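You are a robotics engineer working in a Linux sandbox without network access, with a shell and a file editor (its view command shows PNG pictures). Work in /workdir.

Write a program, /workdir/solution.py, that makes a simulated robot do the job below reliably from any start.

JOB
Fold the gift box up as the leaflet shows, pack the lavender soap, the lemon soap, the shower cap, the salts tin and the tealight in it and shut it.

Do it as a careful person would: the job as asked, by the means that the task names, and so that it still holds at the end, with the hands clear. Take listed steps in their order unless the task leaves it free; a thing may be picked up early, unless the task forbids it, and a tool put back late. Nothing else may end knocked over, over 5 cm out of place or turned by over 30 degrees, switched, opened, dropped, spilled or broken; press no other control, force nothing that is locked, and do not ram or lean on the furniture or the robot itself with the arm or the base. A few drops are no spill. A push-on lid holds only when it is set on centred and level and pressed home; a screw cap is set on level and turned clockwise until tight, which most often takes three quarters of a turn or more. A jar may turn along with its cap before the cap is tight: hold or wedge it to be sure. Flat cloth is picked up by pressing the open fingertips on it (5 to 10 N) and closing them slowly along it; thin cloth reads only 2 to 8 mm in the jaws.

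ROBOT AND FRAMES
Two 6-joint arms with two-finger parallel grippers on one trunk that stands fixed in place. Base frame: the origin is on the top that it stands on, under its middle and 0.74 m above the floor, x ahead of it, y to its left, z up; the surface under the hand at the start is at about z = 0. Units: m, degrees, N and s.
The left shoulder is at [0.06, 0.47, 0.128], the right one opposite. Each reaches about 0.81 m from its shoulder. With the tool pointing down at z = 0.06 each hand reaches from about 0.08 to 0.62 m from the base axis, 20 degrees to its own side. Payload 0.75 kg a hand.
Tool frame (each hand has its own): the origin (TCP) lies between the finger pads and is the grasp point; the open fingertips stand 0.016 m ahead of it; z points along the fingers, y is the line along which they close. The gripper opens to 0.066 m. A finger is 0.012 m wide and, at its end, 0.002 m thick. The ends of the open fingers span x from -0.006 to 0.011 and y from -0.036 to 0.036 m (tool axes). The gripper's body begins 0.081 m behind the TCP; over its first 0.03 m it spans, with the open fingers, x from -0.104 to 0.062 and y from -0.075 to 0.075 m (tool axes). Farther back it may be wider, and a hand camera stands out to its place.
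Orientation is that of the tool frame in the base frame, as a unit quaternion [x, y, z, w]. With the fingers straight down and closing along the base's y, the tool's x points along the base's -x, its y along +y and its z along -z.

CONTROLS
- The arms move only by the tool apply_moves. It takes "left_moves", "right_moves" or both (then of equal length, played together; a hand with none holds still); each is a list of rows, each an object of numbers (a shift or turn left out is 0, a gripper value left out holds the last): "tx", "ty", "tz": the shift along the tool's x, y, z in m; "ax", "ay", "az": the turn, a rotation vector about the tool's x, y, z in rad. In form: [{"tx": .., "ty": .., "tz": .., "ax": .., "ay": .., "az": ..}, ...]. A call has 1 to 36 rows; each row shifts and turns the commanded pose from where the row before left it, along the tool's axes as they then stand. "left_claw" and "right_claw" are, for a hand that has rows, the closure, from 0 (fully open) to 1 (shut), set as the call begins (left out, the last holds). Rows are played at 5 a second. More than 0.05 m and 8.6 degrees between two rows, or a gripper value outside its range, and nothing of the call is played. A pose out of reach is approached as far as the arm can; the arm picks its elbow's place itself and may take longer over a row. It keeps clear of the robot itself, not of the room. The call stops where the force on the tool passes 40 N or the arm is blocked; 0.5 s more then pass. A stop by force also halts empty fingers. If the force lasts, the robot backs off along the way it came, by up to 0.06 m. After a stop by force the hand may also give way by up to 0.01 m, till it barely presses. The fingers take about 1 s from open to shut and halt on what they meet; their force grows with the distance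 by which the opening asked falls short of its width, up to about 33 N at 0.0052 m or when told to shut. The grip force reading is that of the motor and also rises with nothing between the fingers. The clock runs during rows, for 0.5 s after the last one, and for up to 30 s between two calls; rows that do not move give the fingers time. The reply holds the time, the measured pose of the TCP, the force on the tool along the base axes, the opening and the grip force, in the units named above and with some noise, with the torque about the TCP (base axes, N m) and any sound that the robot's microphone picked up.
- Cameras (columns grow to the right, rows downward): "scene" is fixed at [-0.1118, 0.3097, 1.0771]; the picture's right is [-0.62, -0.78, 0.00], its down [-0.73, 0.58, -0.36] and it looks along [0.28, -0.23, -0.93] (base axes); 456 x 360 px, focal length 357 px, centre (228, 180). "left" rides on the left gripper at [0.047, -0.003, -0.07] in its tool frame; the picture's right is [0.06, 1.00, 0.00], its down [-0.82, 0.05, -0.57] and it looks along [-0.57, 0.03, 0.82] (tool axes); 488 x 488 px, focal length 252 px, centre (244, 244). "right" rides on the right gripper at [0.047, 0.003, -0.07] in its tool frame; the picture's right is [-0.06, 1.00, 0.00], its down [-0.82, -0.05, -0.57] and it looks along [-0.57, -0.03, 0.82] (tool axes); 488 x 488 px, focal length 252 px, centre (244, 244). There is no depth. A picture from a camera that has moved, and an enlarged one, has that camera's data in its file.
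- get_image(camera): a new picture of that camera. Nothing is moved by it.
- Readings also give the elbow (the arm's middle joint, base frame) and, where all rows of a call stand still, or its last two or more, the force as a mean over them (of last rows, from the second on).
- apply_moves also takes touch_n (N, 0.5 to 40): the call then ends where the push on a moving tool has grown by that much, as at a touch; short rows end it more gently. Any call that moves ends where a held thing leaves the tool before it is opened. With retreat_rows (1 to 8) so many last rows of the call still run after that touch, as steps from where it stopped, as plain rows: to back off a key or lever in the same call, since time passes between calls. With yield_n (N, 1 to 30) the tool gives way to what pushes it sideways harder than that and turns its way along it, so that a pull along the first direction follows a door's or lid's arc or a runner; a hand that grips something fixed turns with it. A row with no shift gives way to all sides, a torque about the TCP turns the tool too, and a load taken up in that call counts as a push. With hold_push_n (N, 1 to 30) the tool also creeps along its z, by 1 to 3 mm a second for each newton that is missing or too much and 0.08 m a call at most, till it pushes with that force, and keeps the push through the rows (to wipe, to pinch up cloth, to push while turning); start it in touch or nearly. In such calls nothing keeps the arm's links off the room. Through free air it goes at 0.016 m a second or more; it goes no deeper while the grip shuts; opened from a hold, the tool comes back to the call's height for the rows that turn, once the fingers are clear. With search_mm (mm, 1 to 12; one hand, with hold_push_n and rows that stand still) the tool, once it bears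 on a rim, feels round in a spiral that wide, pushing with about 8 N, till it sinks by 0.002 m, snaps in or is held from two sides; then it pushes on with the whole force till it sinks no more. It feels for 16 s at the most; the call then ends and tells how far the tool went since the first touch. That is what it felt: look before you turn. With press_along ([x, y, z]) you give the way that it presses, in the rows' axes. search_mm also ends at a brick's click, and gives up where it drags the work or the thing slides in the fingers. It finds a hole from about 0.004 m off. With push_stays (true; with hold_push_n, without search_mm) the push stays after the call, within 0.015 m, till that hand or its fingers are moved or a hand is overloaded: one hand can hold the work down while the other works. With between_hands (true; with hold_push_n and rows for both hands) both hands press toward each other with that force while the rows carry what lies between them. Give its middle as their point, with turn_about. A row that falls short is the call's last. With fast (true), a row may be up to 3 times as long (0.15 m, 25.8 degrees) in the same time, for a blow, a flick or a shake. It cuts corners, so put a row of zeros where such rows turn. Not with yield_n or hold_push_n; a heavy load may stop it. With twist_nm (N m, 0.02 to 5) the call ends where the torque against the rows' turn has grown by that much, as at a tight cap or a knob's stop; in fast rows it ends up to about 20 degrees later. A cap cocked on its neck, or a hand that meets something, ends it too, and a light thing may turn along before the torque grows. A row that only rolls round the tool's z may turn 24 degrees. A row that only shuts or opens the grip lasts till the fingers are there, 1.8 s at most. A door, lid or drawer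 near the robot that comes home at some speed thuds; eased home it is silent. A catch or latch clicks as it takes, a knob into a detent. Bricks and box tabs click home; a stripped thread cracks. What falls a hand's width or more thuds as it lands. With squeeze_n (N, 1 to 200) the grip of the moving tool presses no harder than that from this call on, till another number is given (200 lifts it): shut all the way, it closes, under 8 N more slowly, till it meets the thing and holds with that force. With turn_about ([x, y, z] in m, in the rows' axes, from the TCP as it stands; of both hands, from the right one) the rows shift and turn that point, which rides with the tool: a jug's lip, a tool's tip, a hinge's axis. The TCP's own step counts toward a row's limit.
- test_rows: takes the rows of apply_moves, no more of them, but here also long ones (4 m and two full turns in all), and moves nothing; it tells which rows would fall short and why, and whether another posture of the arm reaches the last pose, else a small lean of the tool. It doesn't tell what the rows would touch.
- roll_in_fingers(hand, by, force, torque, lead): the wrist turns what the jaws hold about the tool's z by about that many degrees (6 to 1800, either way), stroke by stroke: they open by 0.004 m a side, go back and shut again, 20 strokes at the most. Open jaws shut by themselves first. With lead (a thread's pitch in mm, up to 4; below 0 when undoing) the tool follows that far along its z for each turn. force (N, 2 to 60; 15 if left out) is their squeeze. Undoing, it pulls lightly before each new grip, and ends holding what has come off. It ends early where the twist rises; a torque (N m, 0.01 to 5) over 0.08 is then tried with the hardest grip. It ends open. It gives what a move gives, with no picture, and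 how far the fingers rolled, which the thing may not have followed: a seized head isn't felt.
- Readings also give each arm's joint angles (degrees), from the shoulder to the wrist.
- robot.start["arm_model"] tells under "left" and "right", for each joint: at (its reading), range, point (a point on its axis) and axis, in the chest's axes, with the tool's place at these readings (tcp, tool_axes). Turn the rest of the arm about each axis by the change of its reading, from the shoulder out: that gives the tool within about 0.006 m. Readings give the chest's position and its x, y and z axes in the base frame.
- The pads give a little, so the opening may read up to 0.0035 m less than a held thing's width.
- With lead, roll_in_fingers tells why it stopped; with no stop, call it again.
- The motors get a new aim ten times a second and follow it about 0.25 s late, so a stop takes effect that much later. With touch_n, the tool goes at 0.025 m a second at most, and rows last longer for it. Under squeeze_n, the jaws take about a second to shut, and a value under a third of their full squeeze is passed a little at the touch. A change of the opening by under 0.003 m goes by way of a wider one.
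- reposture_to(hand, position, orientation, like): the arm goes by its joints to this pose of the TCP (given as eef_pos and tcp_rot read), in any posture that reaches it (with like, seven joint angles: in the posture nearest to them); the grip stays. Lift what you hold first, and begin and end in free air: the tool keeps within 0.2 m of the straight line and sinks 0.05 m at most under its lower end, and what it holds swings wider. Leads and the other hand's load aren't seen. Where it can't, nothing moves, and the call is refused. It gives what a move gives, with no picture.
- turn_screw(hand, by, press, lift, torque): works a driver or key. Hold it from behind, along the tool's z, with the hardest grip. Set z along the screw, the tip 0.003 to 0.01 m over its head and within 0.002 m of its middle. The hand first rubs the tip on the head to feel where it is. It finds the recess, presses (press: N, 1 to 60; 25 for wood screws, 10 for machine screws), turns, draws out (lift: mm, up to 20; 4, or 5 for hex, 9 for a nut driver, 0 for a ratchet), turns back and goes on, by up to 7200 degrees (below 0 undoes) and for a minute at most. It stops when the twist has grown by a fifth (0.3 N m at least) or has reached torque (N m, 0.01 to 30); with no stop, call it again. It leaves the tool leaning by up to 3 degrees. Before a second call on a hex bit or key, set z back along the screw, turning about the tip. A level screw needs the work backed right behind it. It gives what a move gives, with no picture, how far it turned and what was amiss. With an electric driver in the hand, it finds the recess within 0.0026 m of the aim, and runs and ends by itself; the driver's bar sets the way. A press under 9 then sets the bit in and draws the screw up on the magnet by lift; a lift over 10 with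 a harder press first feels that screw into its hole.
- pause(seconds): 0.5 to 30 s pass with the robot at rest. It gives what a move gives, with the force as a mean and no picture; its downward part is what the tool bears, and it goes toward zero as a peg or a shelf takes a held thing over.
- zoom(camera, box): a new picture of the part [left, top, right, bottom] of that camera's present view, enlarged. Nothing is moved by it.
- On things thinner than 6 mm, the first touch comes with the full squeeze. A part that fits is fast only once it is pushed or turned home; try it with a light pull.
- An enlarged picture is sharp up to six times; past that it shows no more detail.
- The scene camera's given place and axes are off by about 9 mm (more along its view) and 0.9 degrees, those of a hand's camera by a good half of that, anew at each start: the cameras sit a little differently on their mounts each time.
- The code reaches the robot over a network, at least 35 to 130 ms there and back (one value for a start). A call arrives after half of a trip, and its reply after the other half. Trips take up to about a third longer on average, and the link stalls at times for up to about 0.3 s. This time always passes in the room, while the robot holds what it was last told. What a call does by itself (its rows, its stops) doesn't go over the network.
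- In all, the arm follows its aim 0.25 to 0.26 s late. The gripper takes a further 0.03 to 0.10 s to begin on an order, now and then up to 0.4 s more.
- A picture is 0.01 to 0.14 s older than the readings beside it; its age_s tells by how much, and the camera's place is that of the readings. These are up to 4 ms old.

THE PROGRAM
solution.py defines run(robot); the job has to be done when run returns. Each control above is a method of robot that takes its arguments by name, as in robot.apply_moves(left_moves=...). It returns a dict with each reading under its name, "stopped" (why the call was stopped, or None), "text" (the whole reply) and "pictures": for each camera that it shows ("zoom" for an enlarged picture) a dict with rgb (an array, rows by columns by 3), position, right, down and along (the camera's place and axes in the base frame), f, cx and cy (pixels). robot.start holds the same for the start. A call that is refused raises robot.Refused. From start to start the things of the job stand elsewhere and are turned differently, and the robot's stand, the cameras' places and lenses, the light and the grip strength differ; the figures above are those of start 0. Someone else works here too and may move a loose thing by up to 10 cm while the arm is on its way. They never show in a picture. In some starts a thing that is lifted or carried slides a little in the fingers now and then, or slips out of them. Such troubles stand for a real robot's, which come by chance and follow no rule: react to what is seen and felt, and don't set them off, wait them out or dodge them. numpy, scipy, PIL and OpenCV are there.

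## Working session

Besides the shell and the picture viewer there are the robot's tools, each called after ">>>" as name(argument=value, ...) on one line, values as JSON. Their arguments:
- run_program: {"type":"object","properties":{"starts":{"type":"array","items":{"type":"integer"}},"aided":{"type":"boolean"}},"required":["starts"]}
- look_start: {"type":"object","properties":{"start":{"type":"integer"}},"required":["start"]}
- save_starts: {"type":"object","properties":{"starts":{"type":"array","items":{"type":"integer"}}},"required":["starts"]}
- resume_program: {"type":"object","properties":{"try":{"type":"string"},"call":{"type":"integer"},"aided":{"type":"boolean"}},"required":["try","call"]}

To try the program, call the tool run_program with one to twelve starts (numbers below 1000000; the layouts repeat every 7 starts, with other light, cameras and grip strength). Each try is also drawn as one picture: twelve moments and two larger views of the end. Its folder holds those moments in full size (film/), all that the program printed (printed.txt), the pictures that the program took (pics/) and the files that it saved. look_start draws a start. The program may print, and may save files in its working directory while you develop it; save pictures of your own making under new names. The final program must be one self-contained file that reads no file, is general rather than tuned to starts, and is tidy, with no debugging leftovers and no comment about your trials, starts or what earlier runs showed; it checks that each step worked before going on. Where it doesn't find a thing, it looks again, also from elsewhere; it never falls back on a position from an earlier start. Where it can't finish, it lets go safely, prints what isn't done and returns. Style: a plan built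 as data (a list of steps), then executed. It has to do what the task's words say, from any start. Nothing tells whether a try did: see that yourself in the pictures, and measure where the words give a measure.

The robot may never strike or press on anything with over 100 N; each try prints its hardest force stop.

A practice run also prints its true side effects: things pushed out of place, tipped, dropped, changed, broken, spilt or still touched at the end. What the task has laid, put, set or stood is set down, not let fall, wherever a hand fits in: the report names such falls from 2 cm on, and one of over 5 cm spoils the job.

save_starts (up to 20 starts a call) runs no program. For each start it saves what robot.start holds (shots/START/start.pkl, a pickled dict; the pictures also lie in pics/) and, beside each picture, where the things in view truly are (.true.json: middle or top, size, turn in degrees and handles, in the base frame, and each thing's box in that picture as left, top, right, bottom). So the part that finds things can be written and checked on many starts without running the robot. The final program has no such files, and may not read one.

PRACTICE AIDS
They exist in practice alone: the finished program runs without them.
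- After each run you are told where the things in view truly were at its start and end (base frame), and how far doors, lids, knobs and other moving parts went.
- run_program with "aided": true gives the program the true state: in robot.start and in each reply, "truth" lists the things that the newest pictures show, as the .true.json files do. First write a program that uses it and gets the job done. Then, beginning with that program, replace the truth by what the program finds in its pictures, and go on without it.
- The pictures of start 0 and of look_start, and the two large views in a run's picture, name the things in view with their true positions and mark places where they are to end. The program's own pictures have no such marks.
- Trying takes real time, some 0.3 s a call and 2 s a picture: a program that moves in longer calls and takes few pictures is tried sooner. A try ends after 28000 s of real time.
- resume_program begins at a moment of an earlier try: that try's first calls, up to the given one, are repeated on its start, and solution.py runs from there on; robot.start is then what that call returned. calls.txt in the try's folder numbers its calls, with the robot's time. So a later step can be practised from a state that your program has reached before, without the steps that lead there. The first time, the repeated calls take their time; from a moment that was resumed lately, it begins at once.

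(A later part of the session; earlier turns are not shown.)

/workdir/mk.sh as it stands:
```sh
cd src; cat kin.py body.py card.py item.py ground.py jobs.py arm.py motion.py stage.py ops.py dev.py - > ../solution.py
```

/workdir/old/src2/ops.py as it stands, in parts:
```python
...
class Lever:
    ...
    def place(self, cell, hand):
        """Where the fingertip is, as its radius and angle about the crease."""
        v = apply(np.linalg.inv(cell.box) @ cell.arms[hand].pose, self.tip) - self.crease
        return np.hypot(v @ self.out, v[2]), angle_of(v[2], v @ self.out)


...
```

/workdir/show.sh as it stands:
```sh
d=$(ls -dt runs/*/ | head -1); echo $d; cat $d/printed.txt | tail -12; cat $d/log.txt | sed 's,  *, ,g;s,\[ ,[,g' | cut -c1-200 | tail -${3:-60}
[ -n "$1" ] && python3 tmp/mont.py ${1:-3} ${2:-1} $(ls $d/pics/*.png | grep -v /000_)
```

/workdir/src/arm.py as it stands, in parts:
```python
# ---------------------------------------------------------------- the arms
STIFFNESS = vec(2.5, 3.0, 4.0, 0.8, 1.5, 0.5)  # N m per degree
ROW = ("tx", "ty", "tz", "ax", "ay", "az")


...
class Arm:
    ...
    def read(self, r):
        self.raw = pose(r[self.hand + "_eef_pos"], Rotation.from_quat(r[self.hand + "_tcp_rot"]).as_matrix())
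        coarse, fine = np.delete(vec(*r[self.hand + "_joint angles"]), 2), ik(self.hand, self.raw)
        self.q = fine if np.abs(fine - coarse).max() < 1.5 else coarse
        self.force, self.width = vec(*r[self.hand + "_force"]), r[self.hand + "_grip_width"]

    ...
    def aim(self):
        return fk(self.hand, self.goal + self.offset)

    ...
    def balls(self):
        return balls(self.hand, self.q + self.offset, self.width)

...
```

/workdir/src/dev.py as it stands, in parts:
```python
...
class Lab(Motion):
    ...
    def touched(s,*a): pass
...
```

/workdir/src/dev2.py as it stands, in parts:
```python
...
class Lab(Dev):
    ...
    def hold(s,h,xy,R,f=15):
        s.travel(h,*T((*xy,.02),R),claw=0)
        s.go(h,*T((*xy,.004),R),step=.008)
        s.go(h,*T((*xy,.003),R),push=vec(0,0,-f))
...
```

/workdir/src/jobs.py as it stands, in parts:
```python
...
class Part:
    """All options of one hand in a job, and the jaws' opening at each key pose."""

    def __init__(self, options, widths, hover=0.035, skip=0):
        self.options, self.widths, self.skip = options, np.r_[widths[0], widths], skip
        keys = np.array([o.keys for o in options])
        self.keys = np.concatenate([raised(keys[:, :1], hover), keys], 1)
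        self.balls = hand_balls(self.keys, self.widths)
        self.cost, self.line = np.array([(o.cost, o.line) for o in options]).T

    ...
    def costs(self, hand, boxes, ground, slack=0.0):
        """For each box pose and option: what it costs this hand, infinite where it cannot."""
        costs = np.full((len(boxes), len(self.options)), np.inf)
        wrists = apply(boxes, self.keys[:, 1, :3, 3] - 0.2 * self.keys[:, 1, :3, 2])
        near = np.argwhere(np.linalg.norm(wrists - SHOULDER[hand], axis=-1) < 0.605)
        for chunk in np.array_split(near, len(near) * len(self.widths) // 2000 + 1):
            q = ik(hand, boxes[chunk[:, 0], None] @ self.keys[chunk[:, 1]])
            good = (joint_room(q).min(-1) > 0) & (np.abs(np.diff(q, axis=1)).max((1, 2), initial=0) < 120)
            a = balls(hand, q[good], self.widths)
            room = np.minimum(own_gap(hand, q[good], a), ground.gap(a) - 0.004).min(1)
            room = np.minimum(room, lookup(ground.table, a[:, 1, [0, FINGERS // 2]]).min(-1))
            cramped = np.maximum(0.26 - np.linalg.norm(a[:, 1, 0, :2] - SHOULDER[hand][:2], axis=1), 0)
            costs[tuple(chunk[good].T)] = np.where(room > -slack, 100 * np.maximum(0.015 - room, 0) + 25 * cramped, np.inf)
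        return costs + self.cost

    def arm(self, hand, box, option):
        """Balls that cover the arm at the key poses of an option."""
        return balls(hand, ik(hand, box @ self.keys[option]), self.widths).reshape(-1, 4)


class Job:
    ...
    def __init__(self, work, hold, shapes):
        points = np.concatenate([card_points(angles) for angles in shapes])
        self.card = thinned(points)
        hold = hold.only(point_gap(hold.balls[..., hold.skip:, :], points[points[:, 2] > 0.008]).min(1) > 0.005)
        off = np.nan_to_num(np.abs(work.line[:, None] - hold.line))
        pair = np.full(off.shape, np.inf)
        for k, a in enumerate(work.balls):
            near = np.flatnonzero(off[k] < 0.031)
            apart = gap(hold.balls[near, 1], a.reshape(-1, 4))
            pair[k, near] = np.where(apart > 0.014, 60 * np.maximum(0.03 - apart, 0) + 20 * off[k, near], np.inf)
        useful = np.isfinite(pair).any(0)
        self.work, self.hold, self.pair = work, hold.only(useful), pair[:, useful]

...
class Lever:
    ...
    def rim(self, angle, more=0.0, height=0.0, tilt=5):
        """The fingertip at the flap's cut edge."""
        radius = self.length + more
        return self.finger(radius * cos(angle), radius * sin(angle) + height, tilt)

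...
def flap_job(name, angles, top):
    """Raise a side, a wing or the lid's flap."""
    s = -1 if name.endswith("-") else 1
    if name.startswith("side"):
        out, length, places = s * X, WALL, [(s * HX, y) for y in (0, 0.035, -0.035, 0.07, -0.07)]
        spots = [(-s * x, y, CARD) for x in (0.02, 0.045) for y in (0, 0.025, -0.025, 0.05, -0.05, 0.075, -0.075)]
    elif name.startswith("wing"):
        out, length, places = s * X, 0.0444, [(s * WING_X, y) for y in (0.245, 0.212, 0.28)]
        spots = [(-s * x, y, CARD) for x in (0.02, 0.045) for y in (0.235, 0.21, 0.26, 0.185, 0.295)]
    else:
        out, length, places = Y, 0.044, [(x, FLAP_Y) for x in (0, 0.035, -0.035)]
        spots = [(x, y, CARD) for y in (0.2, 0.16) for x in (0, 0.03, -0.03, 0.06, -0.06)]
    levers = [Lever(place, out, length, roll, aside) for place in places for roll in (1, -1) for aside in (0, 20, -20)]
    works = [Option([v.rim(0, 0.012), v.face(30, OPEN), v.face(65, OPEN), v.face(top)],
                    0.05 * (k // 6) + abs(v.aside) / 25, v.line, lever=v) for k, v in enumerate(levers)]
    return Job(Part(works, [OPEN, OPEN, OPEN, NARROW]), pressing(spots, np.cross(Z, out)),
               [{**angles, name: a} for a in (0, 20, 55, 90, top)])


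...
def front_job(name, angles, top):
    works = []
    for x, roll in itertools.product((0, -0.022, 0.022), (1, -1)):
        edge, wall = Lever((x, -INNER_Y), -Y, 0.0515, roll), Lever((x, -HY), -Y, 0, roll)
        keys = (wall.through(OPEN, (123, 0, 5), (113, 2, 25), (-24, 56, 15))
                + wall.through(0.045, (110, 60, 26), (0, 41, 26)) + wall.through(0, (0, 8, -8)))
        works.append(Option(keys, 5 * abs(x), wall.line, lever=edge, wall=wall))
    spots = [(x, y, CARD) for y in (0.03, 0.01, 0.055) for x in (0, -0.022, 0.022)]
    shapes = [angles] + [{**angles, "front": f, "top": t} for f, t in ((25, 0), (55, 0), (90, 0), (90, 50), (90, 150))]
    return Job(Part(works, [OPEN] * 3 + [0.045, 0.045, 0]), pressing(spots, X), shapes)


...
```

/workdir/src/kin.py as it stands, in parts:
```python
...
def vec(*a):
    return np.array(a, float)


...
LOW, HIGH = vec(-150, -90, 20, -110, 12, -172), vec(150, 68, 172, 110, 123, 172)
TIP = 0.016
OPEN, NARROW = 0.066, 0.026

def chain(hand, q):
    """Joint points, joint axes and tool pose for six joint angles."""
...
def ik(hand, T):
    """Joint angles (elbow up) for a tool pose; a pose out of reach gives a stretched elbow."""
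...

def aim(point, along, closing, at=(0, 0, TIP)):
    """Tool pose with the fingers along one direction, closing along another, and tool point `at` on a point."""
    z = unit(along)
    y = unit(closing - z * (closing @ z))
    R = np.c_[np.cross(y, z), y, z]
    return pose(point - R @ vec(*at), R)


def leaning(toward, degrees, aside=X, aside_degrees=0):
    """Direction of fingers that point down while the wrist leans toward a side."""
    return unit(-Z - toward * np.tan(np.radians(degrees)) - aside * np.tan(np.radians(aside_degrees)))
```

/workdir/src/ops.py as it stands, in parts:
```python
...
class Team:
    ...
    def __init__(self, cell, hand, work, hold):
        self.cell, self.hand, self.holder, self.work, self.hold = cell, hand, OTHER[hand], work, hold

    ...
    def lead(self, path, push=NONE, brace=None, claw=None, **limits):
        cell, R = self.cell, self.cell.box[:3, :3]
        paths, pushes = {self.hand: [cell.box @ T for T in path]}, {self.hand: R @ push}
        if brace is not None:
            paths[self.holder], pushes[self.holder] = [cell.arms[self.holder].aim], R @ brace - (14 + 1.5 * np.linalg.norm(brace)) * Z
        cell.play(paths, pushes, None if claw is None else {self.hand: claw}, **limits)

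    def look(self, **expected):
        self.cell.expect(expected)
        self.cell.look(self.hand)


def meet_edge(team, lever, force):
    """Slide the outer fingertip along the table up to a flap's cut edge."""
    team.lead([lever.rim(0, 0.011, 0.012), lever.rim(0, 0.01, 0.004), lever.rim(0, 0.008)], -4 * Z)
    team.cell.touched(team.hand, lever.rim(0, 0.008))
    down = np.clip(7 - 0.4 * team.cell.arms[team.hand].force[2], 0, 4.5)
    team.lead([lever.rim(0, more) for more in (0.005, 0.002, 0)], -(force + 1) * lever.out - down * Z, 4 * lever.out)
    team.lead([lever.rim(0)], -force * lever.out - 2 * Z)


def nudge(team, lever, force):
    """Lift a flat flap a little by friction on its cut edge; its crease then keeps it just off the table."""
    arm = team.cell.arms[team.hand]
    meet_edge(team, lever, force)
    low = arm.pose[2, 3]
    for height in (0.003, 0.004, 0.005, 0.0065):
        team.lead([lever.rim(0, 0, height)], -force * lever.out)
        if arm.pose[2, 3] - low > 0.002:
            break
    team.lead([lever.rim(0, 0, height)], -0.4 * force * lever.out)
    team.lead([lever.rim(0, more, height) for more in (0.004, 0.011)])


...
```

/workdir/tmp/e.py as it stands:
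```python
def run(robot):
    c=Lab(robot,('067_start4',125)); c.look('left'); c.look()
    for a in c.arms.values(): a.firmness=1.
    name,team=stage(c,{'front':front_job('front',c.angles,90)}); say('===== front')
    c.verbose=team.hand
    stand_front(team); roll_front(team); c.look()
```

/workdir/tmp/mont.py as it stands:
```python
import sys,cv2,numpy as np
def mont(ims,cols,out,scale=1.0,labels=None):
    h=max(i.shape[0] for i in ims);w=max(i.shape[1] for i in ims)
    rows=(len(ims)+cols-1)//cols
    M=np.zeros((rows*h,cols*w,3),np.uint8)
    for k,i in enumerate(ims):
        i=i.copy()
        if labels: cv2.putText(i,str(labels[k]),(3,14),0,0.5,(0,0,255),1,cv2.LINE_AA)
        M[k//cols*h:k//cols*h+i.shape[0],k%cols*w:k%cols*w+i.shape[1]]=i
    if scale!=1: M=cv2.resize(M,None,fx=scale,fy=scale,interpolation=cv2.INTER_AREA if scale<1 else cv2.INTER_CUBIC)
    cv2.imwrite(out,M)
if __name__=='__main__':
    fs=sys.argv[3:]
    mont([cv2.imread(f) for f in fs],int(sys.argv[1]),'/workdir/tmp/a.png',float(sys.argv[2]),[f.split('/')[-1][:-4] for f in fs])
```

```bash
cd /workdir; sh show.sh "" 1 230 | sed 's/stopped in.*/STOP/' | grep -v '{}$' | sed -n '/slide to/,$p'
```

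```text
 * slide to [0.26 -0.125] -15.0
145 r t346 err [1.9 3.1 -0.4] F [-1. 0. 3.] w 0.0 
146 r t348 err [0.5 0.1 0.8] F [-0. 0. -1.] w 0.0 
148 r t350 err [0.3 -0.3 0.2] F [1. 3. 1.] w 65.9 
149 l t355 err [0.1 0.4 5.8] F [-1. -0. 0.] w 0.0 
151 l t357 err [0.5 -0.1 1.6] F [-0. -0. 5.] w 0.0 
152 l t358 err [0.4 0.1 1.4] F [5. -7. 14.] w 0.0 
===== front
153 r t360 err [0. -3.4 0.7] F [-3. -10. 16.] w 65.9 
155 r t361 err [0.3 -4.2 1.1] F [1. 7. 3.] w 65.1 STOP
155 l t361 err [0.4 -0.1 1.5] F [-2. 3. 3.] w 0.0 STOP
```

```bash
cd /workdir; cat > tmp/j.py <<'EOF'
exec(open('/workdir/src/kin.py').read()); exec(open('/workdir/src/arm.py').read())
for r in (.15,.19,.23,.27,.31,.35,.4,.5):
    T=aim(vec(.06,-.47+r,0),leaning(-Y,5),Y); q=ik('right',T); P,ax,T=chain('right',q); J=np.cross(ax,T[:3,3]-P); C=J.T@(J/STIFFNESS[:,None])*17.45
    print(r,q.round(0),'Czz %.2f Cyy %.2f ratio %.2f'%(C[2,2],C[1,1],C[1,2]/C[2,2]))
EOF
python3 tmp/j.py
```

```text
0.15 [ 90. -28. 161.   0.  42.  90.] Czz 0.37 Cyy 1.25 ratio 1.48
0.19 [ 90. -18. 154.   0.  39.  90.] Czz 0.43 Cyy 1.29 ratio 1.33
0.23 [ 90. -10. 147.   0.  38.  90.] Czz 0.52 Cyy 1.30 ratio 1.14
0.27 [ 90.  -3. 139.   0.  39.  90.] Czz 0.65 Cyy 1.29 ratio 0.97
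0.31 [ 90.   3. 131.   0.  41.  90.] Czz 0.79 Cyy 1.26 ratio 0.83
0.35 [ 90.   9. 122.   0.  43.  90.] Czz 0.96 Cyy 1.23 ratio 0.71
0.4 [ 90.  17. 111.   0.  47.  90.] Czz 1.21 Cyy 1.17 ratio 0.60
0.5 [90. 33. 84.  0. 59. 90.] Czz 1.81 Cyy 1.02 ratio 0.43
```

```bash
cd /workdir; python3 - <<'EOF'
s=open('src/jobs.py').read()
s=s.replace('''    def __init__(self, options, widths, hover=0.035, skip=0):
        self.options, self.widths, self.skip = options, np.r_[widths[0], widths], skip
''','''    def __init__(self, options, widths, hover=0.035, scrape=0 * X):
        self.options, self.widths, self.scrape = options, np.r_[widths[0], widths], scrape
''').replace("hold.balls[..., hold.skip:, :]","hold.balls")
s=s.replace('''            costs[tuple(chunk[good].T)] = np.where(room > -slack, 100 * np.maximum(0.015 - room, 0) + 25 * cramped, np.inf)
''','''            jam = np.maximum(digging(hand, q[good, 1], boxes[chunk[good, 0], :3, :3] @ self.scrape) - 0.75, 0)
            cost = 100 * np.maximum(0.015 - room, 0) + 20 * cramped + 6 * jam
            costs[tuple(chunk[good].T)] = np.where(room > -slack, cost, np.inf)
''')
s=s.replace("Part(works, [OPEN, OPEN, OPEN, NARROW])","Part(works, [OPEN, OPEN, OPEN, NARROW], scrape=-out)").replace("[0.045, 0.045, 0]), pressing","[0.045, 0.045, 0], scrape=Y), pressing")
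open('src/jobs.py','w').write(s)
s=open('src/kin.py').read()
s=s.replace("TIP = 0.016\n","STIFFNESS = vec(2.5, 3.0, 4.0, 0.8, 1.5, 0.5)  # N m per degree\nTIP = 0.016\n")
s=s.replace('''def aim(point''','''def digging(hand, q, direction):
    """How much harder a fingertip that sticks comes to press down, for each newton that the soft arm pushes it on."""
    points, axes, T = chain(hand, q)
    levers = np.cross(axes, T[..., None, :3, 3] - points)
    sink = levers[..., 2] / STIFFNESS
    return (sink * (levers * direction[..., None, :]).sum(-1)).sum(-1) / (sink * levers[..., 2]).sum(-1)


def aim(point''')
open('src/kin.py','w').write(s)
s=open('src/arm.py').read()
s=s.replace("STIFFNESS = vec(2.5, 3.0, 4.0, 0.8, 1.5, 0.5)  # N m per degree\n","")
open('src/arm.py','w').write(s)
s=open('src/ops.py').read()
a=s.index('def meet_edge'); b=s.index('def nudge')
s=s[:a]+'''def meet_edge(team, lever, force):
    """Set the outer fingertip on the table, and let it glide up to a flap's cut edge."""
    team.lead([lever.rim(0, 0.007, height) for height in (0.014, 0.008, 0.004, 0.0015, 0)], -3 * Z)
    team.cell.touched(team.hand, lever.rim(0, 0.007))
    away = (team.place()[:3, 3] - lever.rim(0)[:3, 3]) @ lever.out
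    team.lead([lever.rim(0, share * away) for share in (1, 1, 0.75, 0.5, 0.25, 0)], -7 * lever.out - 4 * Z, 4 * lever.out)
    team.lead([lever.rim(0)], -force * lever.out - 2 * Z)


'''+s[b:]
s=s.replace('''    def look(self, **expected):''','''    def place(self):
        return np.linalg.inv(self.cell.box) @ self.cell.arms[self.hand].pose

    def look(self, **expected):''')
open('src/ops.py','w').write(s)
EOF
sh mk.sh < tmp/e.py; python3 tmp/fake.py; grep slide /tmp/fake/log.txt
```

```text
ok sim 130 cpu 6.7
  * slide to [ 0.272 -0.15 ] -7.5
```

>>> resume_program(try="067_start4", call=125, aided=true)

```text
start 4: the program ran to its end; ended at 424 s after 87 calls; force stops 0; side effects: welcome is still touched; picture: runs/076_start4/film.png
truly, at the start (base frame, m): gift box middle [0.229, -0.203, 0.002], turned -8.0 degrees; lavender soap middle [0.191, 0.353, 0.01], turned 120.0 degrees; gift box inside top [0.229, -0.201, 0.003], turned -8.0 degrees; lemon soap middle [0.132, 0.243, 0.01], turned -162.0 degrees; shower cap middle [0.236, 0.468, 0.009], turned -178.0 degrees; salts tin middle [0.221, 0.24, 0.01], turned 62.0 degrees; tealight middle [0.394, 0.271, 0.009], turned 116.0 degrees; gift box right front ear middle [0.339, -0.337, 0.002], turned to -0.0 degrees (shut 90.0, open 0.0); gift box inner wall middle [0.204, -0.379, 0.002], turned to -0.0 degrees (shut 90.0, open 0.0); gift box wall top middle [0.208, -0.35, 0.002], turned to -0.0 degrees (shut 90.0, open 0.0); gift box front wall middle [0.212, -0.32, 0.002], turned to -0.0 degrees (shut 90.0, open 0.0); gift box right side middle [0.355, -0.221, 0.002], turned to 0.0 degrees (shut 90.0, open 0.0); gift box left front ear middle [0.085, -0.301, 0.002], turned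 to -0.0 degrees (shut 90.0, open 0.0); gift box right back ear middle [0.372, -0.105, 0.002], turned to 0.0 degrees (shut 90.0, open 0.0)
truly, at the end (base frame, m): gift box middle [0.264, -0.156, 0.002], turned -11.0 degrees; lavender soap middle [0.191, 0.353, 0.01], turned 120.0 degrees; gift box inside top [0.264, -0.154, 0.003], turned -11.0 degrees; lemon soap middle [0.132, 0.243, 0.01], turned -162.0 degrees; shower cap middle [0.236, 0.468, 0.009], turned -178.0 degrees; salts tin middle [-0.01, 0.249, 0.01], turned -59.0 degrees; tealight middle [0.394, 0.271, 0.009], turned 116.0 degrees; gift box wall top middle [0.247, -0.243, 0.055], turned to 80.0 degrees (shut 90.0, open 0.0); gift box back wall middle [0.286, -0.039, 0.002], turned to 0.2 degrees (shut 90.0, open 0.0); gift box right back ear middle [0.351, -0.081, 0.028], turned to 87.8 degrees (shut 90.0, open 0.0); gift box inner wall middle [0.248, -0.239, 0.03], turned to 99.2 degrees (shut 90.0, open 0.0); gift box front wall middle [0.247, -0.246, 0.028], turned to 89.6 degrees (shut 90.0, open 0.0); gift box left back ear middle [0.209, -0.054, 0.028], turned to 87.5 degrees (shut 90.0, open 0.0); gift box right side middle [0.363, -0.175, 0.028], turned to 89.8 degrees (shut 90.0, open 0.0); gift box left side middle [0.164, -0.137, 0.028], turned to 89.9 degrees (shut 90.0, open 0.0); gift box lid middle [0.307, 0.072, 0.002], turned to -0.2 degrees (shut 90.0, open 0.0)
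truly, parts that move: gift box right front ear turns from 90 (shut) to 0 (open) degrees: -0 at the start, -0 to 93.2 on the way, 89.6 at the end; gift box inner wall turns from 90 (shut) to 0 (open) degrees: -0 at the start, -0 to 100.5 on the way, 99.2 at the end; gift box wall top turns from 90 (shut) to 0 (open) degrees: -0 at the start, -0 to 97.8 on the way, 80 at the end; gift box front wall turns from 90 (shut) to 0 (open) degrees: -0 at the start, -0 to 90.6 on the way, 89.6 at the end; gift box right side turns from 90 (shut) to 0 (open) degrees: 0 at the start, 0 to 90 on the way, 89.8 at the end; gift box left front ear turns from 90 (shut) to 0 (open) degrees: -0 at the start, -0 to 93 on the way, 89.6 at the end; gift box right back ear turns from 90 (shut) to 0 (open) degrees: 0 at the start, 0 to 87.8 on the way, 87.8 at the end; gift box left back ear turns from 90 (shut) to 0 (open) degrees: 87.5 at the start, 87.5 to 87.5 on the way, 87.5 at the end
```

```bash
cd /workdir; sh show.sh "" 1 230 | sed 's/stopped in.*/STOP/' | grep -v '{}$' | sed -n '/=====/,$p'
```

```text
===== front
154 r t363 err [-1.7 -2. 0.6] F [-5. -3. 10.] w 66.0 
156 r t365 err [1.7 -0.1 0.8] F [-2. -11. 0.] w 66.0 
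156 l t365 err [-0.3 0.9 1.3] F [-1. 6. 27.] w 0.2 
158 r t367 err [1.1 0.9 0.9] F [3. -5. 1.] w 66.0 
160 r t368 err [1.3 1.1 0.6] F [2. -9. -2.] w 66.0 
 * 161 right [0.264 -0.155] -10.3 0 {'front': 1.4}
162 r t369 err [0.1 0.6 0.3] F [0. -1. -2.] w 66.0 
164 r t371 err [0.2 0.1 1.6] F [2. 2. -1.] w 66.0 
166 r t373 err [-0.7 -0.4 0.8] F [-3. -3. 11.] w 66.0 
168 r t376 err [0.6 0.9 0.7] F [-3. -12. 11.] w 66.0 
168 l t376 err [-0.2 0.9 1.3] F [3. 2. 25.] w 0.2 
170 r t377 err [0.5 1.1 1.2] F [-1. -13. 4.] w 66.0 
172 r t380 err [0.8 2.8 2.8] F [-2. -12. 4.] w 66.0 
 * 173 right [0.264 -0.155] -10.3 0 {'inner': 20.8, 'top': 18.6, 'front': -0.0}
175 r t382 err [-0.1 1.1 0.7] F [-0. -1. -1.] w 66.0 
175 l t382 err [0. 1. 1.5] F [-0. 1. 19.] w 0.2 
 * 176 right [0.264 -0.155] -10.3 0 {'inner': 6.1, 'top': 4.9}
177 r t385 err [2.7 0.4 1.5] F [-0. -4. 0.] w 66.0 
179 r t387 err [1.1 1.8 -0.1] F [-1. -3. -2.] w 66.0 
 * 180 right [0.264 -0.155] -10.3 0 {'inner': 17.3, 'top': 16.8, 'front': 24.1}
181 r t390 err [-0. 1.2 0.2] F [-2. -4. -1.] w 66.0 
 * 182 right [0.265 -0.155] -10.3 0 {'inner': 9.5, 'top': 9.2, 'front': 85.6, 'front ear+': 89.2, 'front ear-': 89.2}
183 r t392 err [0.1 2. 2.3] F [1. -3. 6.] w 66.0 
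183 l t392 err [-0. 1.3 1.3] F [1. 5. 31.] w 0.2 
 * 184 right [0.265 -0.155] -10.3 0 {'inner': 16.4, 'top': 81.4, 'front': 90.6, 'front ear+': 93.2, 'side+': 88.5, 'front ear-': 93.0}
186 r t399 err [-0.9 1.8 -1.7] F [0. 1. -1.] w 66.0 
186 l t399 err [0.1 1. 1.5] F [-0. -0. 19.] w 0.2 
 * 187 right [0.265 -0.155] -10.3 0 {'inner': 7.2, 'top': 46.5, 'front': 50.8, 'front ear+': 87.6}
189 r t401 err [0.5 1.5 -0.2] F [1. 0. 1.] w 44.8 
 * 190 right [0.265 -0.155] -10.3 0 {'front ear-': 86.3}
191 r t404 err [2.5 2. 2.9] F [0. -2. 3.] w 45.2 
191 l t404 err [0.1 1. 1.4] F [-3. 4. 21.] w 0.2 
 * 192 right [0.265 -0.155] -10.3 0 {'top': 66.0, 'inner': 9.4, 'front': 71.0, 'front ear-': 87.9, 'side-': 88.0}
193 r t406 err [2.7 1.1 1.5] F [-2. -3. 2.] w 44.8 
 * 194 right [0.265 -0.155] -10.3 0 {'top': 72.1, 'inner': 11.1, 'front': 90.4, 'front ear+': 90.0, 'front ear-': 90.0, 'side+': 88.5}
195 r t408 err [1.9 1.3 1.7] F [-0. -3. 3.] w 39.8 
 * 196 right [0.265 -0.155] -10.3 0 {'top': 90.3, 'inner': 16.2, 'side+': 89.3, 'side-': 89.3}
197 r t410 err [2.1 1.8 3.8] F [-1. -3. 6.] w 35.4 
 * 198 right [0.265 -0.155] -10.3 0 {'top': 97.8, 'inner': 24.1, 'side+': 90.0, 'side-': 90.0}
199 r t412 err [1.5 1.4 1.8] F [2. 1. 3.] w 30.1 
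 * 200 right [0.265 -0.155] -10.3 0 {'inner': 56.7}
201 r t413 err [1.4 3.9 1.8] F [2. 4. 2.] w 23.8 
 * 202 right [0.265 -0.155] -10.3 0 {'inner': 69.5, 'front': 88.9, 'top': 92.1, 'front ear+': 89.6, 'front ear-': 89.6}
203 r t415 err [0.3 4. 2.6] F [-0. 2. -2.] w 15.6 
 * 204 right [0.264 -0.156] -10.5 0 {'inner': 96.8, 'top': 74.4}
205 r t420 err [1.4 1.7 0.4] F [3. 4. 1.] w 8.5 ['heard: click, click']
 * 206 right [0.264 -0.156] -11.0 0 {'front': 89.7, 'inner': 100.5, 'top': 79.9}
207 r t422 err [-0.4 -0.2 0.3] F [-0. 1. -2.] w 25.6 
 * 208 right [0.264 -0.156] -11.0 0 {'inner': 99.2}
209 r t424 err [0.2 2.5 1. ] F [0. 1. -1.] w 25.6 
```

```bash
cd /workdir && ls && wc -l src/*.py && cat mk.sh
```

```text
lib0.py
mk.sh
old
pics
runs
shots
show.sh
solution.py
src
start0
tmp
   88 src/arm.py
   64 src/body.py
  107 src/card.py
  136 src/cell.py
   69 src/dev.py
   13 src/dev0.py
   44 src/dev1.py
  108 src/dev2.py
   50 src/ground.py
   29 src/item.py
  229 src/jobs.py
  150 src/kin.py
  155 src/motion.py
  151 src/ops.py
    4 src/s4.py
  233 src/stage.py
 1630 total
cd src; cat kin.py body.py card.py item.py ground.py jobs.py arm.py motion.py stage.py ops.py dev.py - > ../solution.py
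```

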